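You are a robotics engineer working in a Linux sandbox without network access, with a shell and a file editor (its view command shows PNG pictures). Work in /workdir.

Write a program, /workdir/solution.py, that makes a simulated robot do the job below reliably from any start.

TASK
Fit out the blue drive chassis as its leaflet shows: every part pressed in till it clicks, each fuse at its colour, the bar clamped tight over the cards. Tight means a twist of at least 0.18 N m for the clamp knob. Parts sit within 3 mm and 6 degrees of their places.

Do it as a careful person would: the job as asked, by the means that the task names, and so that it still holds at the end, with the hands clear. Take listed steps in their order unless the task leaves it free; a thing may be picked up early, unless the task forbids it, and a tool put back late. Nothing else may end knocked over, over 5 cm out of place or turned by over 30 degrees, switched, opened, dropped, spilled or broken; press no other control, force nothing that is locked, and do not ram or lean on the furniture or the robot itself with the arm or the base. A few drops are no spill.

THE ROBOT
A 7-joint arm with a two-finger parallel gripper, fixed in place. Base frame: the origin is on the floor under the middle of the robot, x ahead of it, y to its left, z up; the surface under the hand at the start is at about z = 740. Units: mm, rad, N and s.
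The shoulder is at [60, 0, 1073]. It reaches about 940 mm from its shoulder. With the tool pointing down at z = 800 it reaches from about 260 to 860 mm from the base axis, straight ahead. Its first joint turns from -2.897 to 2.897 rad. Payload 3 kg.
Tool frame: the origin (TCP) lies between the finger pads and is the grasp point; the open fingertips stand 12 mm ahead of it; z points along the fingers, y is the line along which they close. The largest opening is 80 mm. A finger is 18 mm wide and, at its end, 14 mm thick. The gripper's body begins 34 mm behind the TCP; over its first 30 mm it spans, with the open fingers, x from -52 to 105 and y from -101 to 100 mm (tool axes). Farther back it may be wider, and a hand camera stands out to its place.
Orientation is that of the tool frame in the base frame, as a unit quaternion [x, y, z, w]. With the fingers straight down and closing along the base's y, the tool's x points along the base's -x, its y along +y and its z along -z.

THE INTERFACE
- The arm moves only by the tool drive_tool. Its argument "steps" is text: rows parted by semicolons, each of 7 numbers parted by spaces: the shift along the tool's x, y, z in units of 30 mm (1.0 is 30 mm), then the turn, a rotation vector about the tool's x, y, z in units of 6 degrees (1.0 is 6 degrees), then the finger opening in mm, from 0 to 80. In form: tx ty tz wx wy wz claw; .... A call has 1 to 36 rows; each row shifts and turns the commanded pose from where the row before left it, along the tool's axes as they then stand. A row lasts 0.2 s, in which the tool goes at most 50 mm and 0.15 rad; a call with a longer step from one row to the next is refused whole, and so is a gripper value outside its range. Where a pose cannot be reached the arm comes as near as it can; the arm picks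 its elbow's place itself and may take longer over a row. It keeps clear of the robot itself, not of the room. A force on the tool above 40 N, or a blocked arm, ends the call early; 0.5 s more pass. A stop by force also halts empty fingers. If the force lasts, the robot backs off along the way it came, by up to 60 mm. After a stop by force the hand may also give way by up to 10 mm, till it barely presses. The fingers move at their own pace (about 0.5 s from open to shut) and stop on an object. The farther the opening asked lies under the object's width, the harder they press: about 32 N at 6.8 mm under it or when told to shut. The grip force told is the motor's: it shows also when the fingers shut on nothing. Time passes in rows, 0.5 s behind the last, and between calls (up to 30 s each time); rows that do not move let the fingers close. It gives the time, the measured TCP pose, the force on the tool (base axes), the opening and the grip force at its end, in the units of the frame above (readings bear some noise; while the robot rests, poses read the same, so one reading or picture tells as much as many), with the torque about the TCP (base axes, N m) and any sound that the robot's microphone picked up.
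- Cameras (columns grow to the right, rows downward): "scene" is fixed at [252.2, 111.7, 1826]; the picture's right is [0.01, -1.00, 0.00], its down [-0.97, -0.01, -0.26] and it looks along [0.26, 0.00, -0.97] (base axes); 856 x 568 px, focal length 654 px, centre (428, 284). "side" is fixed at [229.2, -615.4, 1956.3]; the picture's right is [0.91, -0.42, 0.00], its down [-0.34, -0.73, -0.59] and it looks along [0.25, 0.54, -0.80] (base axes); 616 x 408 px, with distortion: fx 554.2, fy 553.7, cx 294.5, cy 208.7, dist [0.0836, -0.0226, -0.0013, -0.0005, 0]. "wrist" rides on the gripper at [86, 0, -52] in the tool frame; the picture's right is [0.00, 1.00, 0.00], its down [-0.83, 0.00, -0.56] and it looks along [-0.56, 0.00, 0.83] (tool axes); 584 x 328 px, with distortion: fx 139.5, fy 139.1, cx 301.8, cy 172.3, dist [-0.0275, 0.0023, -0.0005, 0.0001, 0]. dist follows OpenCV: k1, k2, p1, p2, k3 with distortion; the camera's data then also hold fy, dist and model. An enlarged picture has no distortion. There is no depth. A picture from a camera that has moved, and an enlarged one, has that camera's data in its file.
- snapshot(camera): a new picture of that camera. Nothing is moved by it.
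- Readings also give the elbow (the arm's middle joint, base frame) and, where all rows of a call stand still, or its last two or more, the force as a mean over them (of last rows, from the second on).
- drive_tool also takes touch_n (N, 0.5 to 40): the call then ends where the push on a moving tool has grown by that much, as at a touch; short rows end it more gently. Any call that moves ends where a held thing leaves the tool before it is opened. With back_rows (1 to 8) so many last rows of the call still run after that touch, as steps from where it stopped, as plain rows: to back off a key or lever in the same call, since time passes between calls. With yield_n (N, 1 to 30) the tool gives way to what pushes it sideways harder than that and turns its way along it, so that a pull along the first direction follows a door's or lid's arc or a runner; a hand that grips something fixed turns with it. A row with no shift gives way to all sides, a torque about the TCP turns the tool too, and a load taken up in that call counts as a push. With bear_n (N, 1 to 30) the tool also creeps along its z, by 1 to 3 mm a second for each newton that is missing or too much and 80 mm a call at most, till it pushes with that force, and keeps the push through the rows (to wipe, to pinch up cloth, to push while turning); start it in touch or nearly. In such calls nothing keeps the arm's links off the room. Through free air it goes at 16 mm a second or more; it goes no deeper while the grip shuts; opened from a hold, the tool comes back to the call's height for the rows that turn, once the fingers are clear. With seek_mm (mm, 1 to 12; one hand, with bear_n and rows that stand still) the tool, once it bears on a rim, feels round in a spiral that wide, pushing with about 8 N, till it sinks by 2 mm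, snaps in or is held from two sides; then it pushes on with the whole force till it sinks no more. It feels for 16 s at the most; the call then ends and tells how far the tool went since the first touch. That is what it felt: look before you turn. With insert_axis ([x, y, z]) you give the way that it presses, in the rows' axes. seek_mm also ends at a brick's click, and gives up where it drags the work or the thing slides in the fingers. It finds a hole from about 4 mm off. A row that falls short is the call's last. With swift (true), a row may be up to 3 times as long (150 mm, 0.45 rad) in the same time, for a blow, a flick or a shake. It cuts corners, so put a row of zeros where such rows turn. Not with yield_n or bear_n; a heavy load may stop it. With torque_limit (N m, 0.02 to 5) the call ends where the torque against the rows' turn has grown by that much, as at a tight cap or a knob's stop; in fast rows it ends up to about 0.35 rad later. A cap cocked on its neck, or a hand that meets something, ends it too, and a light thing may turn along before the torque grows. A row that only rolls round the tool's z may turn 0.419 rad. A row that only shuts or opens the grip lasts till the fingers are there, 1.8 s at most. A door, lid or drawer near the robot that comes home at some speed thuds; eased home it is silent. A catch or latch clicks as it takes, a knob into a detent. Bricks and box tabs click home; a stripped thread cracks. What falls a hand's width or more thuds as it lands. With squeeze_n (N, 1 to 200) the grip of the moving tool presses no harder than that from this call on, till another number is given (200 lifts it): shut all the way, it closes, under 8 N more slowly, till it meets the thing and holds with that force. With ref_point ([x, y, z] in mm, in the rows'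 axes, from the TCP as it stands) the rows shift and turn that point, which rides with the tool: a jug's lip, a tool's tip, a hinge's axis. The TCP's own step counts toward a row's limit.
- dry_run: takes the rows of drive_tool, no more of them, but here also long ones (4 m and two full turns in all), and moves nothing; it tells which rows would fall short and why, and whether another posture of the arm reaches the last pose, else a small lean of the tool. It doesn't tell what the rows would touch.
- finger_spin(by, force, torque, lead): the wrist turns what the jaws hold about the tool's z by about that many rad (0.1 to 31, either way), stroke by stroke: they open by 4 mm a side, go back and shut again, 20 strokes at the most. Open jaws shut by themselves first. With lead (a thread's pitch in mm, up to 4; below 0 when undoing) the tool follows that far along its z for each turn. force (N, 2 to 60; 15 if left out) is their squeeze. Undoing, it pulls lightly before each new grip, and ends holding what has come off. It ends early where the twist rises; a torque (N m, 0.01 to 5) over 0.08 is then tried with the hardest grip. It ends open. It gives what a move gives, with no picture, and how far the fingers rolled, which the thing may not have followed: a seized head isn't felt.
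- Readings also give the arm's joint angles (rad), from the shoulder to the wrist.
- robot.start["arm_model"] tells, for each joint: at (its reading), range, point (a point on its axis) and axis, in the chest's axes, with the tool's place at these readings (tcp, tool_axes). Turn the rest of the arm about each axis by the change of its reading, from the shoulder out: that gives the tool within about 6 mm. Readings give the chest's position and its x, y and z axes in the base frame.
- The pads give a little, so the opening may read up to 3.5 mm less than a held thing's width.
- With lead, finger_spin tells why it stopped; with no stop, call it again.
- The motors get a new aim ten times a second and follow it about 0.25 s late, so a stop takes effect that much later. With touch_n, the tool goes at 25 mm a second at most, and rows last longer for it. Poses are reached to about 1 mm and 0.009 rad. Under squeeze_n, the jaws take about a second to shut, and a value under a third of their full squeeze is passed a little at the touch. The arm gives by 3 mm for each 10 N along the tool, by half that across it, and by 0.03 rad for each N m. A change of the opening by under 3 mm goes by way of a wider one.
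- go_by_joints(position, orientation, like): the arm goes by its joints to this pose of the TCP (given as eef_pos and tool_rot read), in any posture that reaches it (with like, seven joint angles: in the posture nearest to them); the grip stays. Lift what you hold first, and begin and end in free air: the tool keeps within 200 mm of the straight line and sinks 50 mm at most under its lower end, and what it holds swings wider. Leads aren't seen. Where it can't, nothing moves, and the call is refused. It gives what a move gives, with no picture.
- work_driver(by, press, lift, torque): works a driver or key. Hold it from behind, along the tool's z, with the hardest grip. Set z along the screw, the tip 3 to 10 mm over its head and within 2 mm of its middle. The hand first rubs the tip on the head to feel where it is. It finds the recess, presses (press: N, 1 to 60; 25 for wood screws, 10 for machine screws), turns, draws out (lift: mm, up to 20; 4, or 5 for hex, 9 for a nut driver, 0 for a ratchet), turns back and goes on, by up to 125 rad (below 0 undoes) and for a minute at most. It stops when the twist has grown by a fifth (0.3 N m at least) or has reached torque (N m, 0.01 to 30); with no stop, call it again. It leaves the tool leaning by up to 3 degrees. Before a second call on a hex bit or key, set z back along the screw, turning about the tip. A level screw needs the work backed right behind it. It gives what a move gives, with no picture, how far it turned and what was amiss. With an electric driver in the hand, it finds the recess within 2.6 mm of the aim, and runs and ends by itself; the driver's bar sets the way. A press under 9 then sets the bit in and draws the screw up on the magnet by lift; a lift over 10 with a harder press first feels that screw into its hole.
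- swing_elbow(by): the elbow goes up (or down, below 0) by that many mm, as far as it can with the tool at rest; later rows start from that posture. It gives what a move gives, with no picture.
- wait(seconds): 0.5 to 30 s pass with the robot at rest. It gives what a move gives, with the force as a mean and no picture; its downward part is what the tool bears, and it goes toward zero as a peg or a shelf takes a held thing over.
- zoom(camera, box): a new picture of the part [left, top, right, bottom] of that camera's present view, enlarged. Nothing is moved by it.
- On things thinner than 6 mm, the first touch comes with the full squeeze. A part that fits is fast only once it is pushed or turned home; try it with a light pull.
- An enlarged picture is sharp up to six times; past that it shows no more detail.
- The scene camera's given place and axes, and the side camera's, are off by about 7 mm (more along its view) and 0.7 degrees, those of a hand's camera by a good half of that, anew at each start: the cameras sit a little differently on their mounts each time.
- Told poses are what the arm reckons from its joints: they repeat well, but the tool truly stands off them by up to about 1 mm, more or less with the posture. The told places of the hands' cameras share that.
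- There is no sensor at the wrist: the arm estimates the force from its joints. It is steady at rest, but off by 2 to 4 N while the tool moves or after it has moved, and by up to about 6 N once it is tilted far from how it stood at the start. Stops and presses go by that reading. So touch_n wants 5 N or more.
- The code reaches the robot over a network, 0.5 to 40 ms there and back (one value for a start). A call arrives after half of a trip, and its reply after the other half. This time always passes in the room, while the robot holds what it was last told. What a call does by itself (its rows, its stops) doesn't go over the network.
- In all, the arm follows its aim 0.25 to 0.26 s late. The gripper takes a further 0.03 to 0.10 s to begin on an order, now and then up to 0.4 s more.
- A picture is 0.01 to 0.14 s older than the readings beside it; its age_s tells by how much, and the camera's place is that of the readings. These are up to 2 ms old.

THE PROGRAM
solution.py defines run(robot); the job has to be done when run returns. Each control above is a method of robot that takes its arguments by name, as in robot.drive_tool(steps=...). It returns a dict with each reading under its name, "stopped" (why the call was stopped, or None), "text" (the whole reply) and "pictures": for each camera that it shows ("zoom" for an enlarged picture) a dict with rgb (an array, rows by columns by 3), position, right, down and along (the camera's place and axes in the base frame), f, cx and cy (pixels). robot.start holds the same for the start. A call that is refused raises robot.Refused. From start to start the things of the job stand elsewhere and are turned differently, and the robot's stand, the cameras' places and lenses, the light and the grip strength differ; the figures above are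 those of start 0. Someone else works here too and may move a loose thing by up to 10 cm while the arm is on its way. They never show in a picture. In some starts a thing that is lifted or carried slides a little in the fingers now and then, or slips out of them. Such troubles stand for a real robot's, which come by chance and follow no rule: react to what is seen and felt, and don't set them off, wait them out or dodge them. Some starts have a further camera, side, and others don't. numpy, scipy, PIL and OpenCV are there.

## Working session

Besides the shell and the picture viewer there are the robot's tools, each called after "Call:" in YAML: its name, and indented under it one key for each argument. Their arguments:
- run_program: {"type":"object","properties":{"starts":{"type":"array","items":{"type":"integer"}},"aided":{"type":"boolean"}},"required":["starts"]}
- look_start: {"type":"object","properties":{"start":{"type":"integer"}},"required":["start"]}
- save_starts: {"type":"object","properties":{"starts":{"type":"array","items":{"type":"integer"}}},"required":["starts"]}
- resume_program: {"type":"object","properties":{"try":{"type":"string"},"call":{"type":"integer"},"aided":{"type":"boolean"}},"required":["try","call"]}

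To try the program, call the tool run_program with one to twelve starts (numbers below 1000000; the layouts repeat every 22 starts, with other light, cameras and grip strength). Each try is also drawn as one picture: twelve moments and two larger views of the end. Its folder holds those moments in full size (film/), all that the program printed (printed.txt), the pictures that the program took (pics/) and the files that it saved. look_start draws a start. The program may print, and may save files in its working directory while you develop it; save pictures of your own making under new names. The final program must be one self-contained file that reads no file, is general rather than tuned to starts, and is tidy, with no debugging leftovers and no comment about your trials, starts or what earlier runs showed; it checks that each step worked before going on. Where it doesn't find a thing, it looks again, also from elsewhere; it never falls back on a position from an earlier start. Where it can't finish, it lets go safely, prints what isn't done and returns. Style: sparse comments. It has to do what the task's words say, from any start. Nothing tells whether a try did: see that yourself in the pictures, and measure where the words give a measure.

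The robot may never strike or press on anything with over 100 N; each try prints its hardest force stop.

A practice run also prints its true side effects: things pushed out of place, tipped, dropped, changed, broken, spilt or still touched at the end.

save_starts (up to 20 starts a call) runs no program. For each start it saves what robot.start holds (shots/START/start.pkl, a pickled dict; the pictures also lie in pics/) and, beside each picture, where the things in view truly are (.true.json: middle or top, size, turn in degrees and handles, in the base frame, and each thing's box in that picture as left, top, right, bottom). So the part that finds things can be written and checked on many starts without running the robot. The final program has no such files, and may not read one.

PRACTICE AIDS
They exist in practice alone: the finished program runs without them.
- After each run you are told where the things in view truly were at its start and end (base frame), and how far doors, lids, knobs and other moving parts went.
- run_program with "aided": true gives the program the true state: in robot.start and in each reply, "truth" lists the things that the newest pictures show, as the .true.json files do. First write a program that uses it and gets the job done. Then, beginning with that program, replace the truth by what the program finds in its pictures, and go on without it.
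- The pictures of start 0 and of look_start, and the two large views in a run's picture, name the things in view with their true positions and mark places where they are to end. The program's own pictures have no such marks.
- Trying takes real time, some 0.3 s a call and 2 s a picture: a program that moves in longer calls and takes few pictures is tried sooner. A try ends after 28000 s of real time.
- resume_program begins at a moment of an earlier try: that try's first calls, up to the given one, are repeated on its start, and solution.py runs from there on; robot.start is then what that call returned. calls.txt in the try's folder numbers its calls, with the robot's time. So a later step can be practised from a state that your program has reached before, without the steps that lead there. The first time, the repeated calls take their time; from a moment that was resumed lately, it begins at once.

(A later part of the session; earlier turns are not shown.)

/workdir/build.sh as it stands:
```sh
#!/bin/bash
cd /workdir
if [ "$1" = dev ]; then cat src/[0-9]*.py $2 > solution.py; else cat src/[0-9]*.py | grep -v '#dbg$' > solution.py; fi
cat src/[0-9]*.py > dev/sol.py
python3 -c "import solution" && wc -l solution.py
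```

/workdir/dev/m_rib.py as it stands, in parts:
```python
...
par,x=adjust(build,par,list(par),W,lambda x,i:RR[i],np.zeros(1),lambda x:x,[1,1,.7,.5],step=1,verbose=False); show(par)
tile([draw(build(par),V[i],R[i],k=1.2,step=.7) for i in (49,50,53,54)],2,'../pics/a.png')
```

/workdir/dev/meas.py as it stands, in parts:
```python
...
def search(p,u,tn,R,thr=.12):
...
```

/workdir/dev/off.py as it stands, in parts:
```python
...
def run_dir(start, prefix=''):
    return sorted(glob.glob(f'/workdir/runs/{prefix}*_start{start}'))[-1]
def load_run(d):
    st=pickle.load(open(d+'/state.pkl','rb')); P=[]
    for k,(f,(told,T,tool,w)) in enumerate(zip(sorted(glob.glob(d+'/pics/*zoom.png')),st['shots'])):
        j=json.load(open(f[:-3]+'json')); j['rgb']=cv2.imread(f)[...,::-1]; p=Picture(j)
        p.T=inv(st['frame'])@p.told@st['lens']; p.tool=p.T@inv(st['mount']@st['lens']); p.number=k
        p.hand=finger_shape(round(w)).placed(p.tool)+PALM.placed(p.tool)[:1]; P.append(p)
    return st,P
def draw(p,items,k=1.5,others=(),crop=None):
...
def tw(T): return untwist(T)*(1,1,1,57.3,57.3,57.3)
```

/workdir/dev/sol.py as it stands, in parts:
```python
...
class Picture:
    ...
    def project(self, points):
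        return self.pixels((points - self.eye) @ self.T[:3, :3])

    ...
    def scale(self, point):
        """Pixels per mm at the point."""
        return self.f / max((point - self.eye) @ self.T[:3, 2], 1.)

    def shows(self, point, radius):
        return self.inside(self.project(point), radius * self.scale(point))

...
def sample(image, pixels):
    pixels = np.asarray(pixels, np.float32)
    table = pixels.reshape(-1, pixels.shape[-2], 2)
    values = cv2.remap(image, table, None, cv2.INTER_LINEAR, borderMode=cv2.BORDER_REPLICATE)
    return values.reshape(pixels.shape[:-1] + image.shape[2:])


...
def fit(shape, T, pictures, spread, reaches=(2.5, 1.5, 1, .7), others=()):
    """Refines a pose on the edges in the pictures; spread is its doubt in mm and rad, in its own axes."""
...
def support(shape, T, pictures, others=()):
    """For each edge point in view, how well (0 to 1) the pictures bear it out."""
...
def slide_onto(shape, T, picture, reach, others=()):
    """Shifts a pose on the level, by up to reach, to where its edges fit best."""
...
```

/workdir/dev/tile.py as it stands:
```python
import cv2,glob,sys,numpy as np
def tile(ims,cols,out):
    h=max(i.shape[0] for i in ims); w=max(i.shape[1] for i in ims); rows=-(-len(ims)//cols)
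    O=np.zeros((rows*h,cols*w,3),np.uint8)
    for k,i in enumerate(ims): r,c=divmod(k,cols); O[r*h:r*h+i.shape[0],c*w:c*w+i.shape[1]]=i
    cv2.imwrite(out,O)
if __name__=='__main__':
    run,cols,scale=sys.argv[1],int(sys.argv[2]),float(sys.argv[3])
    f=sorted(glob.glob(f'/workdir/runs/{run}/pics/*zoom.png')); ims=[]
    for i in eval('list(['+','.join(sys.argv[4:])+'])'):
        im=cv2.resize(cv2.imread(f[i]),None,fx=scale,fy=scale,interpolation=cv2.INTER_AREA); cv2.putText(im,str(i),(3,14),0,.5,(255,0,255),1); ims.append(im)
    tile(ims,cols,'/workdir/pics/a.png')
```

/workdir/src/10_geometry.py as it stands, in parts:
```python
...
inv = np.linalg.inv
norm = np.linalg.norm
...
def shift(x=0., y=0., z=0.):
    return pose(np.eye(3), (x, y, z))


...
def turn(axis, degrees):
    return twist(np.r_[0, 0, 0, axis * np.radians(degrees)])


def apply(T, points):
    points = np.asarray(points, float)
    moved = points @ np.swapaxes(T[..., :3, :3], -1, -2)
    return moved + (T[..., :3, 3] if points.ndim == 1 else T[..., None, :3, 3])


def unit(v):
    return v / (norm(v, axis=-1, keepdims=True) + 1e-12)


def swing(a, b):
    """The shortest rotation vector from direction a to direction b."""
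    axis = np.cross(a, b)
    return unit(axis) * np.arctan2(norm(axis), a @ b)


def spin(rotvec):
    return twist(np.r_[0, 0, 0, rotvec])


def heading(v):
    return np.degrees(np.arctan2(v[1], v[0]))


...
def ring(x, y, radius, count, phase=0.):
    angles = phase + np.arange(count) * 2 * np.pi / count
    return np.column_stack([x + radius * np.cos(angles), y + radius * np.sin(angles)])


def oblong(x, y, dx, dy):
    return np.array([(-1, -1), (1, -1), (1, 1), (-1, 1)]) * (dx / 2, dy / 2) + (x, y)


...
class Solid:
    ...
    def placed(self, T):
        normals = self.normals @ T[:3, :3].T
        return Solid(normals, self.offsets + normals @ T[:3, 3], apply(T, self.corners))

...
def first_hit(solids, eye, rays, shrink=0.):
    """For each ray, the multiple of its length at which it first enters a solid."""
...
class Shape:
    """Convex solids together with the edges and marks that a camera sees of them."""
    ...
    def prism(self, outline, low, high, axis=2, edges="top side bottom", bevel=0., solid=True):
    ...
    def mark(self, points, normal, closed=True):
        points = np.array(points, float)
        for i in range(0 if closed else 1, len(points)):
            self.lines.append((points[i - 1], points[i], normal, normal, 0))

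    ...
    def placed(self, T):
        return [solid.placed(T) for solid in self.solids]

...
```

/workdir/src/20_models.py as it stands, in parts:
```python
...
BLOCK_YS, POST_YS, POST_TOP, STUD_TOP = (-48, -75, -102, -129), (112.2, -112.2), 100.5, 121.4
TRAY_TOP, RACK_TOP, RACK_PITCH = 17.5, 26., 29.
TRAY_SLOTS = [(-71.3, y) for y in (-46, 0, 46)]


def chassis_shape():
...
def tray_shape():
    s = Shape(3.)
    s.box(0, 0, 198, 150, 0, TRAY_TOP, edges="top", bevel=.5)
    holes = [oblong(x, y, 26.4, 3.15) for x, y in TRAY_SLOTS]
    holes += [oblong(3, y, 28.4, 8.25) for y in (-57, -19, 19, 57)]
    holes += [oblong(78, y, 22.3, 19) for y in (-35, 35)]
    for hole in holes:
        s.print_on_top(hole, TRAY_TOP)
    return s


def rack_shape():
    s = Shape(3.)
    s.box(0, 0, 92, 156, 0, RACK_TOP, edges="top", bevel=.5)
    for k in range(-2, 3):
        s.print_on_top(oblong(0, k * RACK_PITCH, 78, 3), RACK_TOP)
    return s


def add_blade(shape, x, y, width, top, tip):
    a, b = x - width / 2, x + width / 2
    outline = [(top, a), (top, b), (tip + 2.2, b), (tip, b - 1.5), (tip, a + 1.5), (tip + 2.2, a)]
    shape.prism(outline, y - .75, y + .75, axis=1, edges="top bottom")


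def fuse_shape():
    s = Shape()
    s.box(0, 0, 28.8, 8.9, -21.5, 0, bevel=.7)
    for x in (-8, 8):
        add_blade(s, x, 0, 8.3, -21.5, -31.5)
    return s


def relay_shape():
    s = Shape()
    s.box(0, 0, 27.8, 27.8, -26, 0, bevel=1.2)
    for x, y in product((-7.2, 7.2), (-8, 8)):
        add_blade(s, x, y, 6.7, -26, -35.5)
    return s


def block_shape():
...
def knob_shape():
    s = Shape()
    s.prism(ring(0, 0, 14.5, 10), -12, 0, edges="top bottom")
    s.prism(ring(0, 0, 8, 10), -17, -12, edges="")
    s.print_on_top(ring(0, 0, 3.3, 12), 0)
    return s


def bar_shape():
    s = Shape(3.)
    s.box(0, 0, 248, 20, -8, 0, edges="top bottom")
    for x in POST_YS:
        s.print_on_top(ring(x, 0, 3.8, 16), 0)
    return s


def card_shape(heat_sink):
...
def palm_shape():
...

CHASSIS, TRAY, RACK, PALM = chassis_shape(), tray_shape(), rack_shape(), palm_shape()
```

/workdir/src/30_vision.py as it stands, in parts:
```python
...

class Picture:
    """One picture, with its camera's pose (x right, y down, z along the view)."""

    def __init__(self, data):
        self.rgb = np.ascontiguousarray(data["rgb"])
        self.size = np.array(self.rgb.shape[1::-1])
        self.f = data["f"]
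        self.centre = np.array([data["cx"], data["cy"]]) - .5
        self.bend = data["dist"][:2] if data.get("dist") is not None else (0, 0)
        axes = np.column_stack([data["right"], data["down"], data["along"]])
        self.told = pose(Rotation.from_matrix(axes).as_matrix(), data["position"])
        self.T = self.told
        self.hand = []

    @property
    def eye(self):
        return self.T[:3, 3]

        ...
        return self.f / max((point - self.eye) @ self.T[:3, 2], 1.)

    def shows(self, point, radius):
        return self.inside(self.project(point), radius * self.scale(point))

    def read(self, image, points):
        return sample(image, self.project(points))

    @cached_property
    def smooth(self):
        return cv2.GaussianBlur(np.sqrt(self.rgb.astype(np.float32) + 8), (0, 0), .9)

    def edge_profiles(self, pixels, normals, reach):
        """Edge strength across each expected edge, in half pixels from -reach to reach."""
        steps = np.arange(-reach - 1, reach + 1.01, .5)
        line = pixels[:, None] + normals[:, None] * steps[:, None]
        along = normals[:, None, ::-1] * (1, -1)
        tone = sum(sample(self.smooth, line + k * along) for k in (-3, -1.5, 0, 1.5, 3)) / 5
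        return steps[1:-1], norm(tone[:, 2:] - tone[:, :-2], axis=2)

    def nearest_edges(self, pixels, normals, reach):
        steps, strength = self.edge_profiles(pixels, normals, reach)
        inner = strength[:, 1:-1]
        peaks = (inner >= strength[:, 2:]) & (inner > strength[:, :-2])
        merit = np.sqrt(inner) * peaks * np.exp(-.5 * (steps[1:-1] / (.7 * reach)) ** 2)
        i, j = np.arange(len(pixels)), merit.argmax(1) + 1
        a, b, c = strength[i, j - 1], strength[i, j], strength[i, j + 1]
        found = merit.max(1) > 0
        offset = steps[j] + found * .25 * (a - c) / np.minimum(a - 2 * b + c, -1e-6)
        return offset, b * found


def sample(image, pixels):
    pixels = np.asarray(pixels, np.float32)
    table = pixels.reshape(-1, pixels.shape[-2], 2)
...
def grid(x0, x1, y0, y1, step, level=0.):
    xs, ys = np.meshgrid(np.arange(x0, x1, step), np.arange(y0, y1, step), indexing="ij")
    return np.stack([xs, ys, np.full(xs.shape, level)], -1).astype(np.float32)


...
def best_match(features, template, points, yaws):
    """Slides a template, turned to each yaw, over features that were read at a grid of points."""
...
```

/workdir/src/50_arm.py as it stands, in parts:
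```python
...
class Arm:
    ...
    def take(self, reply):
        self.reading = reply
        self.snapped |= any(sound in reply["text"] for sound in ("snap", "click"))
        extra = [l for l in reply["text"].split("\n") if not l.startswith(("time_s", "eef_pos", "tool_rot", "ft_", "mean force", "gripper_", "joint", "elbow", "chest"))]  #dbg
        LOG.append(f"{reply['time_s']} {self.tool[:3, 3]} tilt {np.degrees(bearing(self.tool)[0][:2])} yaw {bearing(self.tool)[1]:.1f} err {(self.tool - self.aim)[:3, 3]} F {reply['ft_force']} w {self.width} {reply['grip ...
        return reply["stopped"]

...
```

```bash
cd /workdir/dev && cat >> off.py <<'E'

def truth_of(st):
    out=[]
    for t in st['truth']:
        out.append((t['name'],apply(inv(st['frame']),t['centre']),t['yaw']-heading(st['frame'][:3,0]),t['tilt']))
    return out
def crop(p,point,r=110,k=1.):
    im=cv2.resize(p.rgb[...,::-1],None,fx=k,fy=k,interpolation=cv2.INTER_CUBIC); im=(255*(im/255.)**.8).astype(np.uint8)
    c=(p.project(point)*k).astype(int); im=cv2.copyMakeBorder(im,r,r,r,r,0); c=np.clip(c,0,np.array(im.shape[1::-1])-2*r)
    return im[c[1]:c[1]+2*r,c[0]:c[0]+2*r].copy()
E
python3 - <<'E'
from off import *
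ims=[]
for s in range(22):
    st,P=load_run(run_dir(s,'01[123]'))
    for n,c,yaw,tilt in truth_of(st):
        if ('relay' in n or 'term' in n or 'fuse' in n) and -245<c[1]<-140 and 0<c[0]<130 or ('relay' in n and tilt>5) or ('fuse' in n and 5<tilt<85):
            Q=sorted([p for p in P[15:] if p.shows(c,20)],key=lambda p:-p.scale(c))[:2]
            print(s,n,c,round(yaw),tilt)
            for p in Q:
                im=crop(p,c,110,1.); cv2.putText(im,str(s),(3,14),0,.5,(255,0,255),1); ims.append(im)
tile(ims,6,'../pics/a.png')
E
```

```text
0 relay [ 118.07 -228.89   13.29] 121 90
1 yellow fuse [ -34.88 -165.44    5.93] 89 70
4 terminal block [  32.29 -169.68   14.47] 108 90
9 relay [  21.55 -169.67   17.69] -167 0
12 terminal block [  68.59 -176.77   11.73] 90 42
14 relay [  23.63 -171.82   20.04] 90 21
15 relay [  93.25 -177.93   17.38] -27 0
16 relay [ 115.63 -354.58   13.49] -115 90
17 relay [ 133.82 -303.71   13.5 ] -94 90
17 terminal block [  97.82 -167.71   13.47] -163 0
20 relay [  20.46 -172.48   21.83] -49 9
21 relay [  87.02 -174.06   16.96] 32 0
```

View /workdir/pics/a.png

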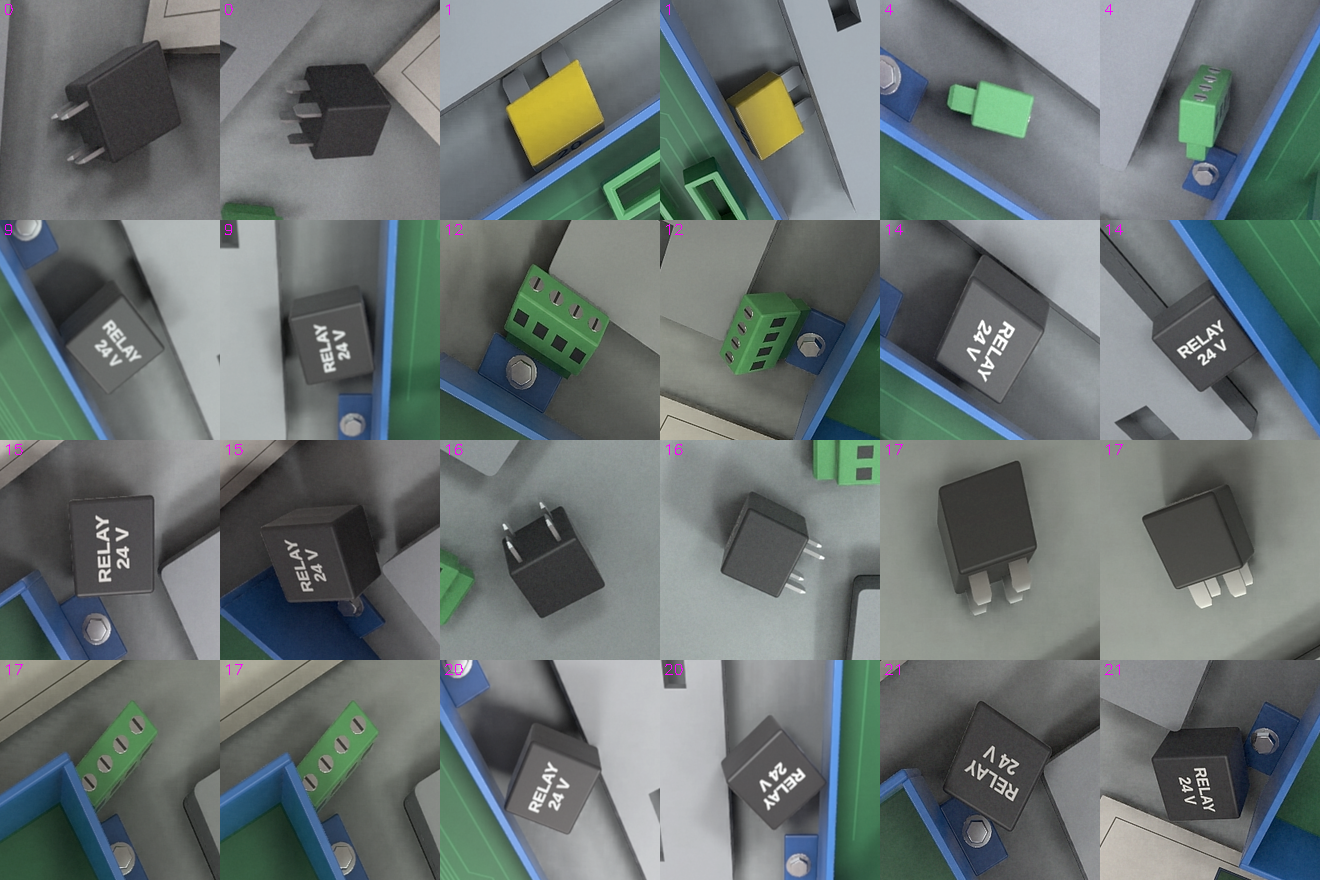

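```bash
cd /workdir/dev && python3 - <<'E'
from off import *
import collections
D=collections.defaultdict(list); W=[]
def white(p):
    px=p.rgb[::4,::4].reshape(-1,3).astype(np.float32)+1
    w=np.ones(3)
    for tol in (.3,.15,.08):
        n=px/w; s=(n.max(1)-n.min(1))/n.max(1); k=(s<tol)&(px.mean(1)>50)
        w=np.median(px[k]/px[k].mean(1,keepdims=True),0)
    return w*np.percentile(px[k].mean(1),60),k.mean()
for s in range(22):
    st,P=load_run(run_dir(s,'01[123]'))
    ws=[white(p) for p in P]; w=np.array([a for a,b in ws]); c=w/w.mean(1,keepdims=True)
    print(s,'cast',np.median(c,0),'sd',c.std(0).max().round(3),'lum',np.percentile(w.mean(1),[0,20,50,80,100]).round(),'min frac',min(b for a,b in ws).round(2))
    for n,c,yaw,tilt in truth_of(st):
        if 'card' in n: c=c+[0,0,33]
        if 'fuse' in n and tilt<5: c=c+[0,0,6]
        for p,(w,_) in zip(P,ws):
            if p.shows(c,20) and p.number>5:
                u=p.project(c+np.column_stack([ring(0,0,3,6),np.zeros(6)])); v=np.median(sample(p.rgb,u[None])[0],0)
                D[n].append((v+1)/w)
for n,v in D.items():
    v=np.array(v); hsv=cv2.cvtColor(v[None].astype(np.float32),cv2.COLOR_RGB2HSV)[0]
    print(n,len(v),'H',np.percentile(hsv[:,0],[5,20,50,80,95]).round(),'S',np.percentile(hsv[:,1],[5,20,50,80,95]),'V',np.percentile(hsv[:,2],[5,20,50,80,95]))
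E
```

```text
0 cast [0.99 1.   1.02] sd 0.009 lum [ 97. 125. 137. 144. 158.] min frac 0.21
1 cast [0.94 1.01 1.05] sd 0.009 lum [105. 153. 163. 176. 196.] min frac 0.21
2 cast [1.01 1.01 0.98] sd 0.013 lum [104. 115. 126. 136. 158.] min frac 0.16
3 cast [0.99 1.01 1.  ] sd 0.009 lum [128. 151. 169. 188. 216.] min frac 0.22
4 cast [0.96 0.99 1.05] sd 0.008 lum [126. 159. 171. 184. 197.] min frac 0.22
5 cast [0.96 1.   1.04] sd 0.009 lum [121. 134. 149. 153. 166.] min frac 0.18
6 cast [0.95 1.   1.04] sd 0.008 lum [103. 138. 149. 164. 186.] min frac 0.21
7 cast [0.96 1.01 1.03] sd 0.011 lum [ 90. 103. 112. 123. 135.] min frac 0.15
8 cast [1.03 1.01 0.97] sd 0.01 lum [102. 116. 131. 137. 147.] min frac 0.16
9 cast [0.98 1.02 1.  ] sd 0.009 lum [114. 166. 174. 183. 209.] min frac 0.22
10 cast [0.99 1.   1.01] sd 0.008 lum [105. 134. 144. 157. 169.] min frac 0.19
11 cast [0.95 1.   1.05] sd 0.009 lum [130. 150. 167. 178. 191.] min frac 0.21
12 cast [1.   1.03 0.97] sd 0.008 lum [ 98. 119. 138. 146. 161.] min frac 0.21
13 cast [1.03 1.   0.97] sd 0.009 lum [129. 169. 181. 196. 224.] min frac 0.22
14 cast [0.97 1.01 1.03] sd 0.009 lum [130. 157. 172. 183. 220.] min frac 0.23
15 cast [0.99 1.   1.01] sd 0.01 lum [115. 135. 142. 157. 180.] min frac 0.16
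16 cast [0.96 1.02 1.02] sd 0.009 lum [119. 144. 157. 172. 185.] min frac 0.22
17 cast [0.99 1.03 0.97] sd 0.009 lum [101. 124. 132. 155. 173.] min frac 0.21
18 cast [0.99 1.   1.  ] sd 0.009 lum [ 92. 113. 127. 139. 151.] min frac 0.19
19 cast [1.04 1.01 0.95] sd 0.009 lum [124. 165. 179. 188. 207.] min frac 0.22
20 cast [0.99 1.   1.01] sd 0.01 lum [128. 162. 178. 189. 212.] min frac 0.21
21 cast [0.99 1.01 1.  ] sd 0.008 lum [ 98. 121. 138. 161. 171.] min frac 0.21
retaining bar 132 H [  1.   4.  31. 353. 359.] S [0.01 0.02 0.04 0.05 0.07] V [0.81 0.9  1.04 1.3  1.65]
main card 81 H [2. 2. 3. 3. 3.] S [0.6  0.66 0.7  0.73 0.75] V [0.73 1.15 1.23 1.28 1.31]
axis card 299 H [219. 219. 220. 221. 222.] S [0.52 0.59 0.63 0.66 0.73] V [0.35 0.71 1.06 1.12 1.16]
yellow fuse 127 H [44. 45. 46. 47. 49.] S [0.61 0.66 0.73 0.8  0.85] V [0.74 0.98 1.17 1.33 1.5 ]
green fuse 137 H [127. 128. 129. 130. 131.] S [0.36 0.45 0.52 0.55 0.57] V [0.59 0.79 0.93 0.99 1.08]
orange fuse 135 H [19. 22. 24. 25. 26.] S [0.54 0.65 0.77 0.81 0.83] V [0.74 1.1  1.29 1.4  1.54]
relay 264 H [  3.  16. 273. 340. 353.] S [0.01 0.03 0.04 0.06 0.07] V [0.26 0.33 0.39 0.59 0.88]
terminal block 533 H [119. 122. 124. 125. 126.] S [0.29 0.34 0.39 0.43 0.45] V [0.54 0.82 1.01 1.08 1.16]
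clamp knob 98 H [  5.  35. 327. 347. 357.] S [0.02 0.03 0.04 0.05 0.06] V [0.22 0.28 0.34 0.41 0.57]
```

```bash
cd /workdir/dev && python3 - <<'E'
from off import *
ims=[]
for s in (12,17,21):
    st,P=load_run(run_dir(s,'01[123]'))
    res=[]
    for side,y0 in ((-1,-215),(1,210)):
        best=[]
        for ln in range(6,32,2):
            sh=Shape(3.); t=np.tan(np.radians(ln)); n=unit(np.array([-1,0,t]))
            sh.mark([(0,-side*200,0),(0,0,0),(200*t,0,200)],n,False); sh.solids=[]
            Q=P[:15]
            for p in Q:
                T=slide_onto(sh,shift(122,y0,0),p,22)
                sc=support(sh,T,[p])
                if len(sc)>70: best.append((sc.sum(),ln,T,sh))
        best.sort(key=lambda b:-b[0])
        out=[]
        for _,ln,T,sh in best[:12]:
            T=fit(sh,T,Q,(3,3,.3,.005,.08,.03),(3,2,1.5,1,1))
            out.append((support(sh,T,Q).sum(),ln,T,sh))
        sc,ln,T,sh=max(out,key=lambda b:b[0])
        print(s,side,round(sc),ln+tw(T)[4],tw(T))
        res.append((sh,T))
    for k in (10,11,14): ims.append(draw(P[k],res,.9))
tile(ims,3,'../pics/a.png')
E
```

```text
12 -1 280 28.14914488072632 [ 131.14 -210.51    0.01   -0.11    2.15   -0.02]
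12 1 250 30.882501615442923 [133.4  211.17   0.04  -0.     0.88   0.28]
17 -1 253 21.139727714669032 [ 129.01 -195.      0.02   -0.26    1.14   -0.25]
17 1 237 25.414347793969753 [130.2  226.07  -0.12   0.26  -0.59  -0.11]
21 -1 224 26.03646711820066 [ 131.28 -209.76    0.04   -0.08    2.04   -0.07]
21 1 250 26.968441349123662 [131.37 210.29  -0.04   0.07   0.97   0.02]
```

View /workdir/pics/a.png

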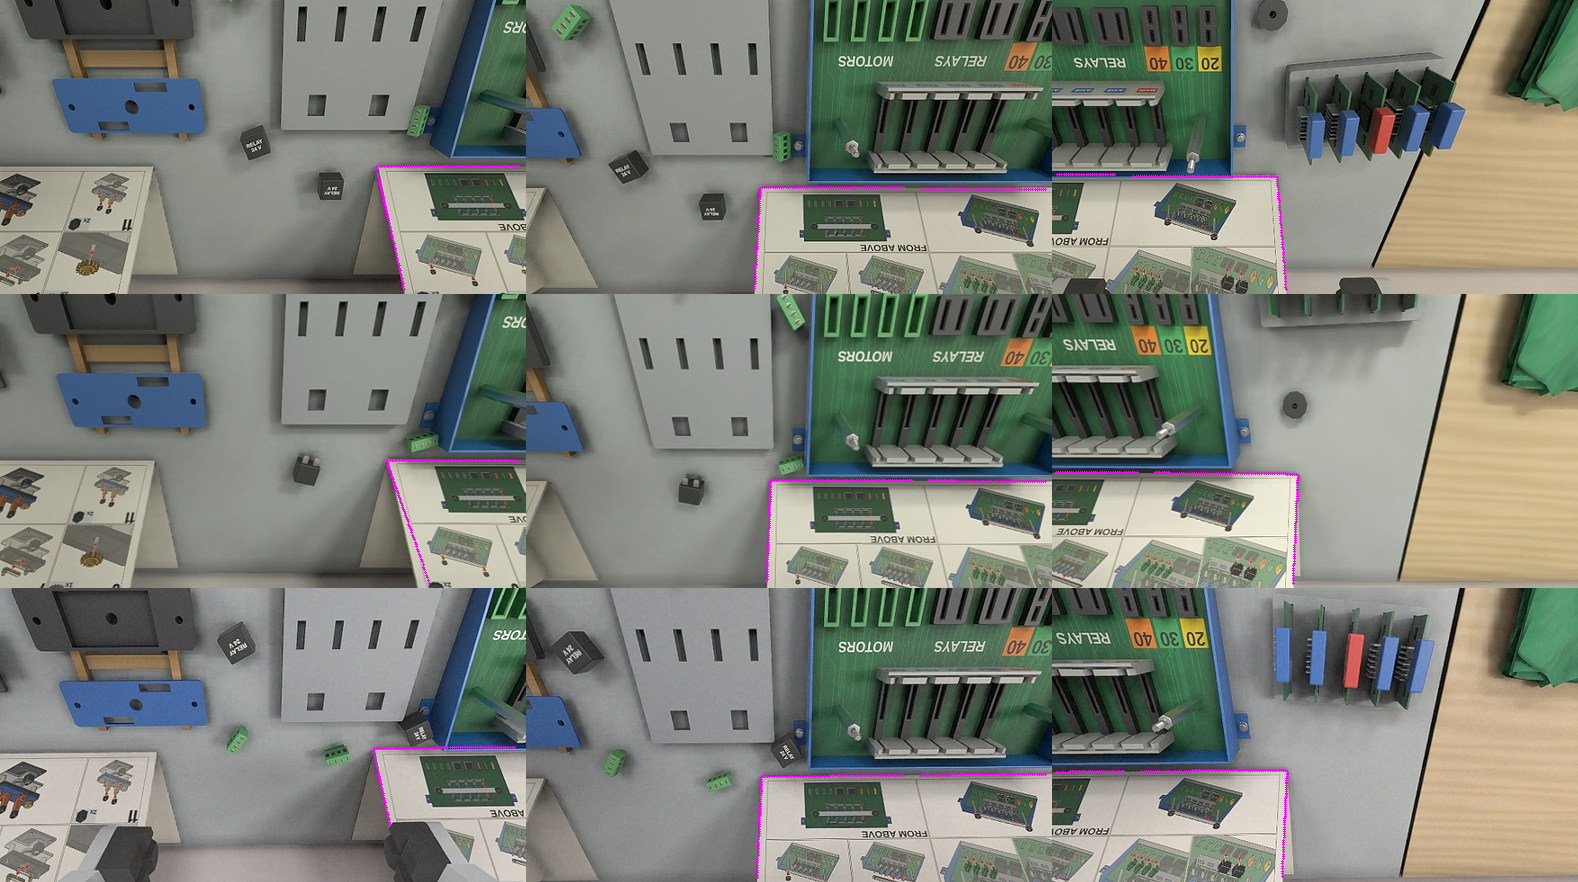

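```bash
cd /workdir && python3 - <<'E'
s=open('src/20_models.py').read()
s=s.replace("TRAY_TOP, RACK_TOP, RACK_PITCH = 17.5, 26., 29.","TRAY_TOP, RACK_TOP, RACK_PITCH = 17.5, 26., 30.")
s=s.replace('''TRAY_SLOTS = [(-71.3, y) for y in (-46, 0, 46)]
''','''TRAY_POCKETS = [(3, y) for y in (-57, -19, 19, 57)]
''')
s=s.replace('''    holes = [oblong(x, y, 26.4, 3.15) for x, y in TRAY_SLOTS]
    holes += [oblong(3, y, 28.4, 8.25) for y in (-57, -19, 19, 57)]
''','''    holes = [oblong(-71.3, y, 26.4, 3.15) for y in (-46, 0, 46)]
    holes += [oblong(x, y, 28.4, 8.25) for x, y in TRAY_POCKETS]
''')
s=s.replace('''def add_blade(''','''def leaflet_shape():
    s = Shape(3.)
    s.prism([(0, 0), (0, 220), (420, 220), (420, 196)], -210.5, 210.5, axis=1, edges="")
    s.mark([(93, -210.5, 200), (0, -210.5, 0), (0, 210.5, 0), (93, 210.5, 200)], unit(np.array([-1, 0, .47])), False)
    return s


def add_blade(''')
s=s.replace('''CHASSIS, TRAY, RACK, PALM = chassis_shape(), tray_shape(), rack_shape(), palm_shape()
''','''CHASSIS, TRAY, RACK, LEAFLET, PALM = chassis_shape(), tray_shape(), rack_shape(), leaflet_shape(), palm_shape()
''')
open('src/20_models.py','w').write(s)
E
cat > src/35_parts.py <<'E'
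# ---------------------------------------------------------------- kinds of parts

def upright_on(up):
    """The rotation that brings a direction of a part to the top."""
    up = unit(np.array(up, float))
    return spin(swing(up, Z)) if up[2] > -.999 else turn(X, 180)


@dataclass(eq=False)
class Kind:
    """Size is that of the body, which the fingers may hold; sink is how deep it enters a holder."""
    name: str
    shape: Shape
    colours: tuple
    size: tuple
    sink: float = 0.
    marks: tuple = ()
    round: bool = False
    symmetric: bool = True

    @cached_property
    def middle(self):
        return np.array([0, 0, -self.size[2] / 2])

    @cached_property
    def skin(self):
        return np.concatenate([solid.skin(5) for solid in self.shape.solids])

    @cached_property
    def outline(self):
        """A few samples of the coloured edges, for the coarse search."""
        points, along, first, second, _ = self.shape.samples
        keep = np.flatnonzero((first != second).any(1) & (np.isin(points[:, 2] > -self.size[2] - .1, True) | (self.name not in ("relay",) and "fuse" not in self.name)))
        keep = keep[np.linspace(0, len(keep) - 1, 72).astype(int)]
        return points[keep] - self.middle, along[keep], first[keep], second[keep]

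    @cached_property
    def attitudes(self):
        """Ways to stand, lie or lean on the level, with the body's middle over the origin."""
        angles = np.radians(np.arange(0, 181, 15))
        ups = [(np.sin(a), 0, np.cos(a)) for a in angles]
        if not self.round:
            ups += [(0, np.sin(a), np.cos(a)) for a in angles[1:-1]] + list(product((1,), (-1, 1), (-1, 1)))
            ups += [(np.cos(a), np.sin(a), 0) for a in angles[1:-1] if abs(np.cos(a)) > .1]
        if not self.symmetric:
            ups += [(-x, -y, z) for x, y, z in ups if np.hypot(x, y) > .1]
        poses = []
        for up in ups:
            T = upright_on(up) @ shift(*-self.middle)
            T = shift(z=-apply(T, self.shape.corners)[:, 2].min()) @ T
            period = 360 if abs(up[2]) < .999 or not self.symmetric else 36 if self.round else 180
            poses += [turn(Z, yaw) @ T for yaw in range(0, period, 10)]
        return np.array(poses)

    @cached_property
    def lookalikes(self):
        """The turns about the body's middle that leave its outline much the same."""
        turns = [np.eye(4), turn(X, 180)] + ([] if self.symmetric else [turn(Z, 180), turn(Y, 180)])
        if np.ptp(self.size) < 3:
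            turns = [a @ b for a in turns + [turn(axis, way) for axis in (X, Y) for way in (90, -90)]
                     for b in (np.eye(4), turn(Z, 90))]
        return [shift(*self.middle) @ T @ shift(*-self.middle) for T in turns]

    @cached_property
    def faces(self):
        """Points on the body's faces, their normals, and whether they lie on print or holes."""
        half, points, normals = np.array(self.size) / 2, [], []
        for axis, side in product(range(3), (-1, 1)):
            spans = [[side * h] if i == axis else np.linspace(2 - h, h - 2, int(h * 1.3)) for i, h in enumerate(half)]
            face = np.array(list(product(*spans))) + self.middle
            points.append(face)
            normals.append(np.tile(side * np.eye(3)[axis], (len(face), 1)))
        points = np.concatenate(points)
        marked = np.zeros(len(points), bool)
        for centre, size in self.marks:
            marked |= (abs(points - centre) <= np.array(size) / 2).all(1)
        return points, np.concatenate(normals), marked


FUSES = [Kind(f"{colour} fuse", fuse_shape(), (colour,), (28.8, 8.9, 21.5), 10, [((0, 0, 0), (9, 5, 1))])
         for colour in ("yellow", "green", "orange")]
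RELAY = Kind("relay", relay_shape(), ("dark",), (27.8, 27.8, 26), 9.5, [((x, 0, 0), (4.6, 18, 1)) for x in (-3.7, 3.7)])
BLOCK = Kind("terminal block", block_shape(), ("green",), (30.9, 13, 18.8), 9.2,
             [(c, s) for x in (-11.4, -3.8, 3.8, 11.4) for c, s in (((x, 0, 0), (5, 5, 1)), ((x, 0, -8.9), (4.5, 14, 6.2)))])
KNOB = Kind("knob", knob_shape(), ("dark",), (27.6, 27.6, 12), round=True)
BAR = Kind("bar", bar_shape(), (), (248, 20, 8))
MAIN_CARD = Kind("main card", card_shape(False), ("red", "green"), (40, 11.8, 18.3), 20, symmetric=False)
AXIS_CARD = Kind("axis card", card_shape(True), ("blue", "green"), (40, 11.8, 18.3), 20, symmetric=False)


@dataclass(eq=False)
class Part:
    kind: Kind
    T: np.ndarray
    merit: float = 0.

    @property
    def middle(self):
        return apply(self.T, self.kind.middle)

    @property
    def solids(self):
        return self.kind.shape.placed(self.T)


E
python3 - <<'E'
s=open('/workdir/src/35_parts.py').read()
s=s.replace('''        keep = np.flatnonzero((first != second).any(1) & (np.isin(points[:, 2] > -self.size[2] - .1, True) | (self.name not in ("relay",) and "fuse" not in self.name)))
''','''        bare = (points[:, 2] < -self.size[2] - .1) & self.blades
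        keep = np.flatnonzero((first != second).any(1) & ~bare)
''')
s=s.replace('''    round: bool = False
''','''    blades: bool = False
    round: bool = False
''')
s=s.replace("[((0, 0, 0), (9, 5, 1))])","[((0, 0, 0), (9, 5, 1))], True)").replace("(4.6, 18, 1)) for x in (-3.7, 3.7)])","(4.6, 18, 1)) for x in (-3.7, 3.7)], True)")
open('/workdir/src/35_parts.py','w').write(s)
s=open('/workdir/src/30_vision.py').read()
s=s.replace('''class Picture:''','''HUES = {"green": (127, 24, .2), "yellow": (47, 9, .45), "orange": (23, 7, .5), "red": (3, 10, .4), "blue": (220, 18, .35)}


class Picture:''')
s=s.replace('''        self.hand = []
''','''        self.hand, self.masks = [], {}
''')
s=s.replace('''    def edge_profiles(''','''    @cached_property
    def tones(self):
        """Hue, saturation and brightness, with the table as the measure of grey."""
        rgb = cv2.GaussianBlur(self.rgb.astype(np.float32) + 1, (0, 0), .7)
        some, cast = rgb[::4, ::4].reshape(-1, 3), np.ones(3)
        for limit in (.3, .15, .08):
            paleness = np.ptp(some / cast, axis=1) / some.max(1) + (some.mean(1) < 50)
            grey = some[paleness <= max(limit, np.percentile(paleness, 3))]
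            cast = np.median(grey / grey.mean(1, keepdims=True), 0)
        white = (cast * np.percentile(grey.mean(1), 60)).astype(np.float32)
        return cv2.split(cv2.cvtColor(rgb / white, cv2.COLOR_RGB2HSV))

    def mask(self, *colours):
        """How surely (0 to 1) each pixel has one of the colours."""
        hue, saturation, value = self.tones
        for colour in set(colours) - set(self.masks):
            if colour == "dark":
                sure = np.minimum((.66 - value) / .2, (.3 - saturation) / .1)
            else:
                middle, width, least = HUES[colour]
                off = abs((hue - middle + 180) % 360 - 180)
                sure = np.minimum(np.minimum(2.5 - 2 * off / width, 2 * saturation / least - 1.3), value / .1 - 1.2)
            self.masks[colour] = np.clip(sure, 0, 1)
        return np.max([self.masks[colour] for colour in colours], 0)

    def edge_profiles(''')
open('/workdir/src/30_vision.py','w').write(s)
E
cat > src/40_finding.py <<'E'
# ---------------------------------------------------------------- finding things

def disc(radius):
    return cv2.getStructuringElement(cv2.MORPH_ELLIPSE, (2 * int(round(radius)) + 1,) * 2)


def edge_map(pictures, points):
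    """Edges that the pictures agree on at a level grid of points, as doubled directions."""
    total, count = 0, 0
    for picture in pictures:
        tone = picture.read(picture.smooth, points)
        dx, dy = (cv2.Sobel(tone, cv2.CV_32F, *order) / 8 for order in ((0, 1), (1, 0)))
        doubled = np.dstack([(dx * dx - dy * dy).sum(2), 2 * (dx * dy).sum(2)])
        seen = picture.inside(picture.project(points), 3)[..., None]
        total, count = total + seen * doubled / (norm(doubled, axis=2, keepdims=True) + .03), count + seen
    return (total / (count + .5)).astype(np.float32)


def spot_flat(shape, level, pictures, points, yaws):
    """The place of a flat thing, by the edges of its top."""
    spots, along, first, second, _ = shape.samples
    on_top = spots[:, 2] > spots[:, 2].max() - .5

    def template(yaw, step):
        half = int(norm(spots, axis=1).max() / step) + 4
        patch = np.zeros((2 * half + 1, 2 * half + 1, 2), np.float32)
        i, j, _ = (apply(turn(Z, yaw), spots[on_top]) / step + half).round().astype(int).T
        x, y, _ = apply(turn(Z, yaw), along[on_top]).T
        np.add.at(patch, (i, j), -np.column_stack([x * x - y * y, 2 * x * y]))
        return cv2.GaussianBlur(patch, (0, 0), 1)

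    edges = edge_map(pictures, points * (1, 1, 0) + level * Z)
    edges[CHASSIS.solids[2].outside(points * (1, 1, 0)) < 6] = 0
    _, T = best_match(edges, template, points * (1, 1, 0), yaws)
    return shift(z=level - spots[:, 2].max()) @ T


def clue_maps(kind, point, picture, others):
    """Round a point of a picture: how well each pixel suits an outline, an inner edge or the inside."""
    half = int(norm(kind.shape.corners - kind.middle, axis=1).max()) + 28
    scale, centre = picture.scale(point), picture.project(point)
    pixels = (centre + scale * grid(-half, half + 1, -half, half + 1, 1)[..., :2]).astype(np.float32)
    blur = max(.45 * scale, .1)
    tone = sample(cv2.GaussianBlur(picture.smooth, (0, 0), blur), pixels)
    colour = cv2.morphologyEx(sample(cv2.GaussianBlur(picture.mask(*kind.colours), (0, 0), blur), pixels), cv2.MORPH_CLOSE, disc(3))
    rays = np.dstack([(pixels - picture.centre) / picture.f, np.ones(pixels.shape[:2])]) @ picture.T[:3, :3].T
    depth = first_hit([*others, *picture.hand], picture.eye, rays.reshape(-1, 3)).reshape(pixels.shape[:2])
    hidden = (depth < picture.f / scale - 6) | ~picture.inside(pixels)
    slopes = [cv2.Sobel(tone, cv2.CV_32F, *order) / 8 for order in ((0, 1), (1, 0))]
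    rims, inner = [], []
    for x, y in ring(0, 0, 1, 16):
        edge = norm(x * slopes[0] + y * slopes[1], axis=2)
        edge = cv2.GaussianBlur(edge / (edge + .2), (0, 0), 1)
        inside, outside = (ndimage.shift(colour, (way * x, way * y), order=1, mode="nearest") for way in (2, -2))
        rims.append(.7 * edge + .6 * inside - .4 * outside)
        inner.append(.4 * edge + .6 * colour)
    maps = np.array(rims + inner + [.6 * colour])
    maps[:, hidden] = .35
    return maps, centre, scale


def rough_poses(kind, point, pictures, others, floors, count=6):
    """The attitudes and places near a point that suit the pictures best."""
    attitudes = kind.attitudes
    spots, along, first, second = (np.einsum("nij,pj->npi", attitudes[:, :3, :3], v) for v in kind.outline)
    heights = apply(attitudes, kind.middle)[:, 2]
    views = []
    for picture in pictures:
        maps, centre, scale = clue_maps(kind, point, picture, others)
        sight, size = unit(picture.eye - point), maps.shape[1]
        flat = np.array([picture.project(point + axis) - centre for axis in (X, Y, Z)]) / scale
        a, b = first @ sight, second @ sight
        normal = (along @ flat)[..., ::-1] * (1, -1)
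        normal *= np.sign((normal * ((first + second) @ flat)).sum(-1, keepdims=True))
        layer = (np.arctan2(normal[..., 1], normal[..., 0]) * 8 / np.pi).round().astype(int) % 16
        layer = np.where(a * b < 0, layer, np.where(a > 0, layer + 16, 32))
        weight = np.where(a * b < 0, 1, .35).astype(np.float32)
        cells = ((picture.project(point + spots) - centre) / scale).round().astype(int) + size // 2
        views.append((maps.ravel(), (layer * size + cells[..., 0]) * size + cells[..., 1], weight / weight.sum(1)[:, None], flat, size))

    def rate(which, places):
        total = 0
        for maps, index, weight, flat, size in views:
            moves = np.clip(((places - point) @ flat).round().astype(int), -25, 25) @ (size, 1)
            total += np.einsum("nmp,np->nm", maps.take(index[which, None] + moves[..., None], mode="clip"), weight[which])
        return total / len(views)

    around = grid(-12, 13, -12, 13, 3).reshape(-1, 3) + point * (1, 1, 0)
    around = np.concatenate([around + floor * Z for floor in floors])
    which = np.arange(len(attitudes))
    places = around + heights[:, None, None] * Z
    for step, kept in ((2, 300), (1.5, 150), (1, 80), (0, 80)):
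        scores = rate(which, places)
        best = np.argsort(-scores.max(1))[:kept]
        which, found = which[best], places[best, scores[best].argmax(1)]
        places = found[:, None] + step * np.array(list(product((-1, 0, 1), repeat=3)))
    poses = []
    for i, place in zip(which, found):
        T = shift(*place - heights[i] * Z) @ attitudes[i]
        if len(poses) < count and not any(alike(kind, T, other) for other in poses):
            poses.append(T)
    return poses


def alike(kind, A, B):
    """Whether the body fills much the same space in both poses."""
    half = np.array(kind.size) / 2
    corners = apply(inv(A) @ B, kind.shape.solids[0].corners) - kind.middle
    return (abs(corners) - half).max() < 2.6


def merit(kind, T, pictures, others):
    """How well edges, colour and print bear a pose out: about 1 if right, under a half if not."""
    edges = support(kind.shape, T, pictures, others)
    points, normals, marked = kind.faces
    points, normals = apply(T, points), normals @ T[:3, :3].T
    foreign, expected = [np.zeros(0)], [np.zeros(0, bool)]
    for picture in pictures:
        seen = ((unit(picture.eye - points) * normals).sum(1) > .35) & picture.inside(picture.project(points))
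        blockers = [*others, *picture.hand, *kind.shape.placed(T)[1:]]
        seen[seen] = first_hit(blockers, picture.eye, points[seen] - picture.eye) > 1
        if seen.any() and kind.colours:
            value = picture.read(picture.tones[2], points[seen])
            contrast = np.zeros(len(value))
            for normal in np.unique(normals[seen].round(3), axis=0):
                face = normals[seen] @ normal > .99
                contrast[face] = abs(np.log(value[face] / np.median(value[face])))
            off_colour = 1 - picture.read(picture.mask(*kind.colours), points[seen])
            foreign.append(np.maximum(off_colour * (kind.colours != ("dark",) or .5), np.clip(contrast / .3 - .5, 0, 1)))
            expected.append(marked[seen])
    foreign, expected = np.concatenate(foreign), np.concatenate(expected)
    paint = np.where(expected, 2 * (foreign - .25), -foreign).sum() / (len(foreign) + 20)
    return edges.sum() / (len(edges) + 15) + paint


def refine(kind, T, pictures, others, spread=(2, 2, 2, .12, .12, .12), reaches=(2.5, 1.8, 1.2, .8, .7)):
    return fit(kind.shape, T, pictures, spread, reaches, others)


def locate(kind, point, pictures, others, floors=(0,)):
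    """The best pose for a part of this kind near the point."""
    def judged(T):
        corners = apply(T, kind.shape.corners)
        level = abs(T[2, :3]).max() > .997
        misfit = min(abs(corners[:, 2].min() - floor) for floor in floors)
        return Part(kind, T, merit(kind, T, pictures, others) + .03 * level - .015 * max(0, min(misfit, 6) - 1))

    rough = rough_poses(kind, point, pictures, others, floors)
    best = max((judged(refine(kind, T, pictures, others)) for T in rough), key=lambda part: part.merit)
    flips = [judged(refine(kind, best.T @ turned, pictures, others, reaches=(1.5, 1, .7))) for turned in kind.lookalikes]
    flips.sort(key=lambda part: -part.merit)
    flips[0].margin = flips[0].merit - flips[1].merit
    return flips[0]


E
./build.sh dev >/dev/null; cd dev; cat > t_fix.py <<'E'
from off import *
ims=[]; F={}
for s in range(22):
    st,P=load_run(run_dir(s,'01[123]')); Q=P[:15]; t=time.time()
    T=spot_flat(TRAY,TRAY_TOP,Q,grid(-220,220,-520,-100,2),range(-45,46,2))
    T=fit(TRAY,T,Q,(3,3,1,.003,.003,.03),(3,2,1.5,1),CHASSIS.solids); 
    B=spot_flat(BAR.shape,20,Q,grid(-380,-60,-330,330,2),range(0,180,2))
    B=fit(BAR.shape,B,Q,(3,3,2,.01,.01,.03),(3,2,1.5,1),CHASSIS.solids)
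    L=max((slide_onto(LEAFLET,shift(130,0,0),p,35,CHASSIS.solids) for p in Q),key=lambda T:support(LEAFLET,T,Q,CHASSIS.solids).mean())
    L=fit(LEAFLET,L,Q,(5,5,.3,.003,.05,.03),(4,3,2,1.5,1),CHASSIS.solids)
    tb=[x for x in truth_of(st) if 'bar' in x[0]][0]
    print(s,'tray',tw(T)[[0,1,2,5]],support(TRAY,T,Q,CHASSIS.solids).mean().round(2),'bar',tw(B)[:3]-tb[1],support(BAR.shape,B,Q,CHASSIS.solids).mean().round(2),'leaf',tw(L)[[0,1,4,5]],support(LEAFLET,L,Q,CHASSIS.solids).mean().round(2),round(time.time()-t,1))
    F[s]=dict(tray=T,bar=B,leaflet=L)
pickle.dump(F,open('fix.pkl','wb'))
E
python3 t_fix.py
```

```text
0 tray [ -26.84 -265.16   -0.67   -0.04] 0.77 bar [-1.23 -0.56  3.94] 0.79 leaf [131.18  -0.21   3.36  -0.19] 0.83 1.4
1 tray [  -2.78 -259.42   -0.78   -3.53] 0.85 bar [ 0.02 -0.83  3.99] 0.84 leaf [134.22  -0.56   1.59   0.42] 0.65 1.4
2 tray [ -28.41 -266.14   -1.16   -0.05] 0.7 bar [1.49 0.2  2.34] 0.53 leaf [130.02  -0.89   3.73  -0.21] 0.78 1.4
3 tray [ -26.47 -265.23   -0.54    0.12] 0.73 bar [ 1.86 -0.34  4.95] 0.74 leaf [130.66   0.39   1.96   0.13] 0.74 1.4
4 tray [ -27.47 -266.05   -0.88    0.  ] 0.67 bar [-0.01 -2.21  4.44] 0.66 leaf [123.09 -33.94   3.2    0.19] 0.77 1.4
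5 tray [ -28.92 -267.74   -1.67   -0.12] 0.6 bar [ 0.15 -1.47  5.55] 0.51 leaf [128.96  -6.83  -0.03  -0.66] 0.54 1.4
6 tray [ -18.6  -277.1    -0.6    -4.04] 0.72 bar [-0.84  0.05  2.89] 0.67 leaf [130.49  -0.25  -1.14  -0.08] 0.82 1.4
7 tray [ -26.84 -264.93   -0.39    0.04] 0.73 bar [-1.89  0.58  4.19] 0.71 leaf [130.77  -0.4    2.05  -0.06] 0.83 1.4
8 tray [ -16.08 -257.34    0.21    0.79] 0.69 bar [ 0.12 -0.75  3.81] 0.63 leaf [122.62  15.01   2.9   -0.18] 0.78 1.4
9 tray [ -27.32 -264.79   -0.15    0.01] 0.68 bar [0.1  1.26 3.47] 0.73 leaf [129.62 -36.17   2.66   0.13] 0.75 1.4
10 tray [ -38.43 -267.26   -1.18   -1.44] 0.69 bar [ 0.14 -1.6   4.6 ] 0.68 leaf [118.4  -14.08   3.28   0.71] 0.78 1.5
11 tray [ -40.63 -266.54   -1.24   -1.22] 0.74 bar [-1.71 -0.76  4.27] 0.76 leaf [130.7   -0.49   3.41  -0.07] 0.81 1.5
12 tray [ -26.65 -265.09   -0.42    0.  ] 0.84 bar [-0.18  0.04  2.92] 0.82 leaf [131.68   0.28   3.23  -0.21] 0.82 1.4
13 tray [ -26.82 -265.19   -0.93   -0.03] 0.7 bar [-0.81 -0.98  5.99] 0.71 leaf [128.72 -28.72  -0.96  -0.01] 0.57 1.4
14 tray [ -27.67 -265.87   -1.04   -0.11] 0.72 bar [-0.43 -2.34  4.57] 0.64 leaf [122.31  15.52  -0.52  -0.06] 0.71 1.4
15 tray [ -26.04 -264.67   -0.83    0.08] 0.73 bar [ 0.21 -0.8   4.31] 0.77 leaf [131.49   0.46   2.71   0.01] 0.78 1.5
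16 tray [ -27.   -265.15   -0.55    0.01] 0.73 bar [-1.91 -1.66  4.58] 0.74 leaf [127.3  -10.77   3.39  -0.3 ] 0.82 1.4
17 tray [ -26.43 -264.99   -0.68    0.12] 0.76 bar [1.   1.03 4.1 ] 0.76 leaf [129.59  15.31   0.73  -0.18] 0.75 1.5
18 tray [ -26.92 -265.05   -0.32   -0.07] 0.73 bar [ 0.42 -0.52  4.71] 0.83 leaf [131.12  -0.08   1.85  -0.08] 0.78 1.6
19 tray [ -25.87 -264.88   -0.7    -0.  ] 0.67 bar [0.42 0.45 2.99] 0.59 leaf [127.4  -17.     3.68   0.09] 0.8 1.5
20 tray [ -27.56 -265.08   -0.34    0.02] 0.75 bar [-1.33  0.43  4.64] 0.7 leaf [118.04 -14.04   3.05   0.02] 0.81 1.4
21 tray [ -27.04 -264.88    0.07    0.08] 0.79 bar [-0.69 -1.29  5.02] 0.73 leaf [131.39   0.49   0.39  -0.  ] 0.8 1.4
```

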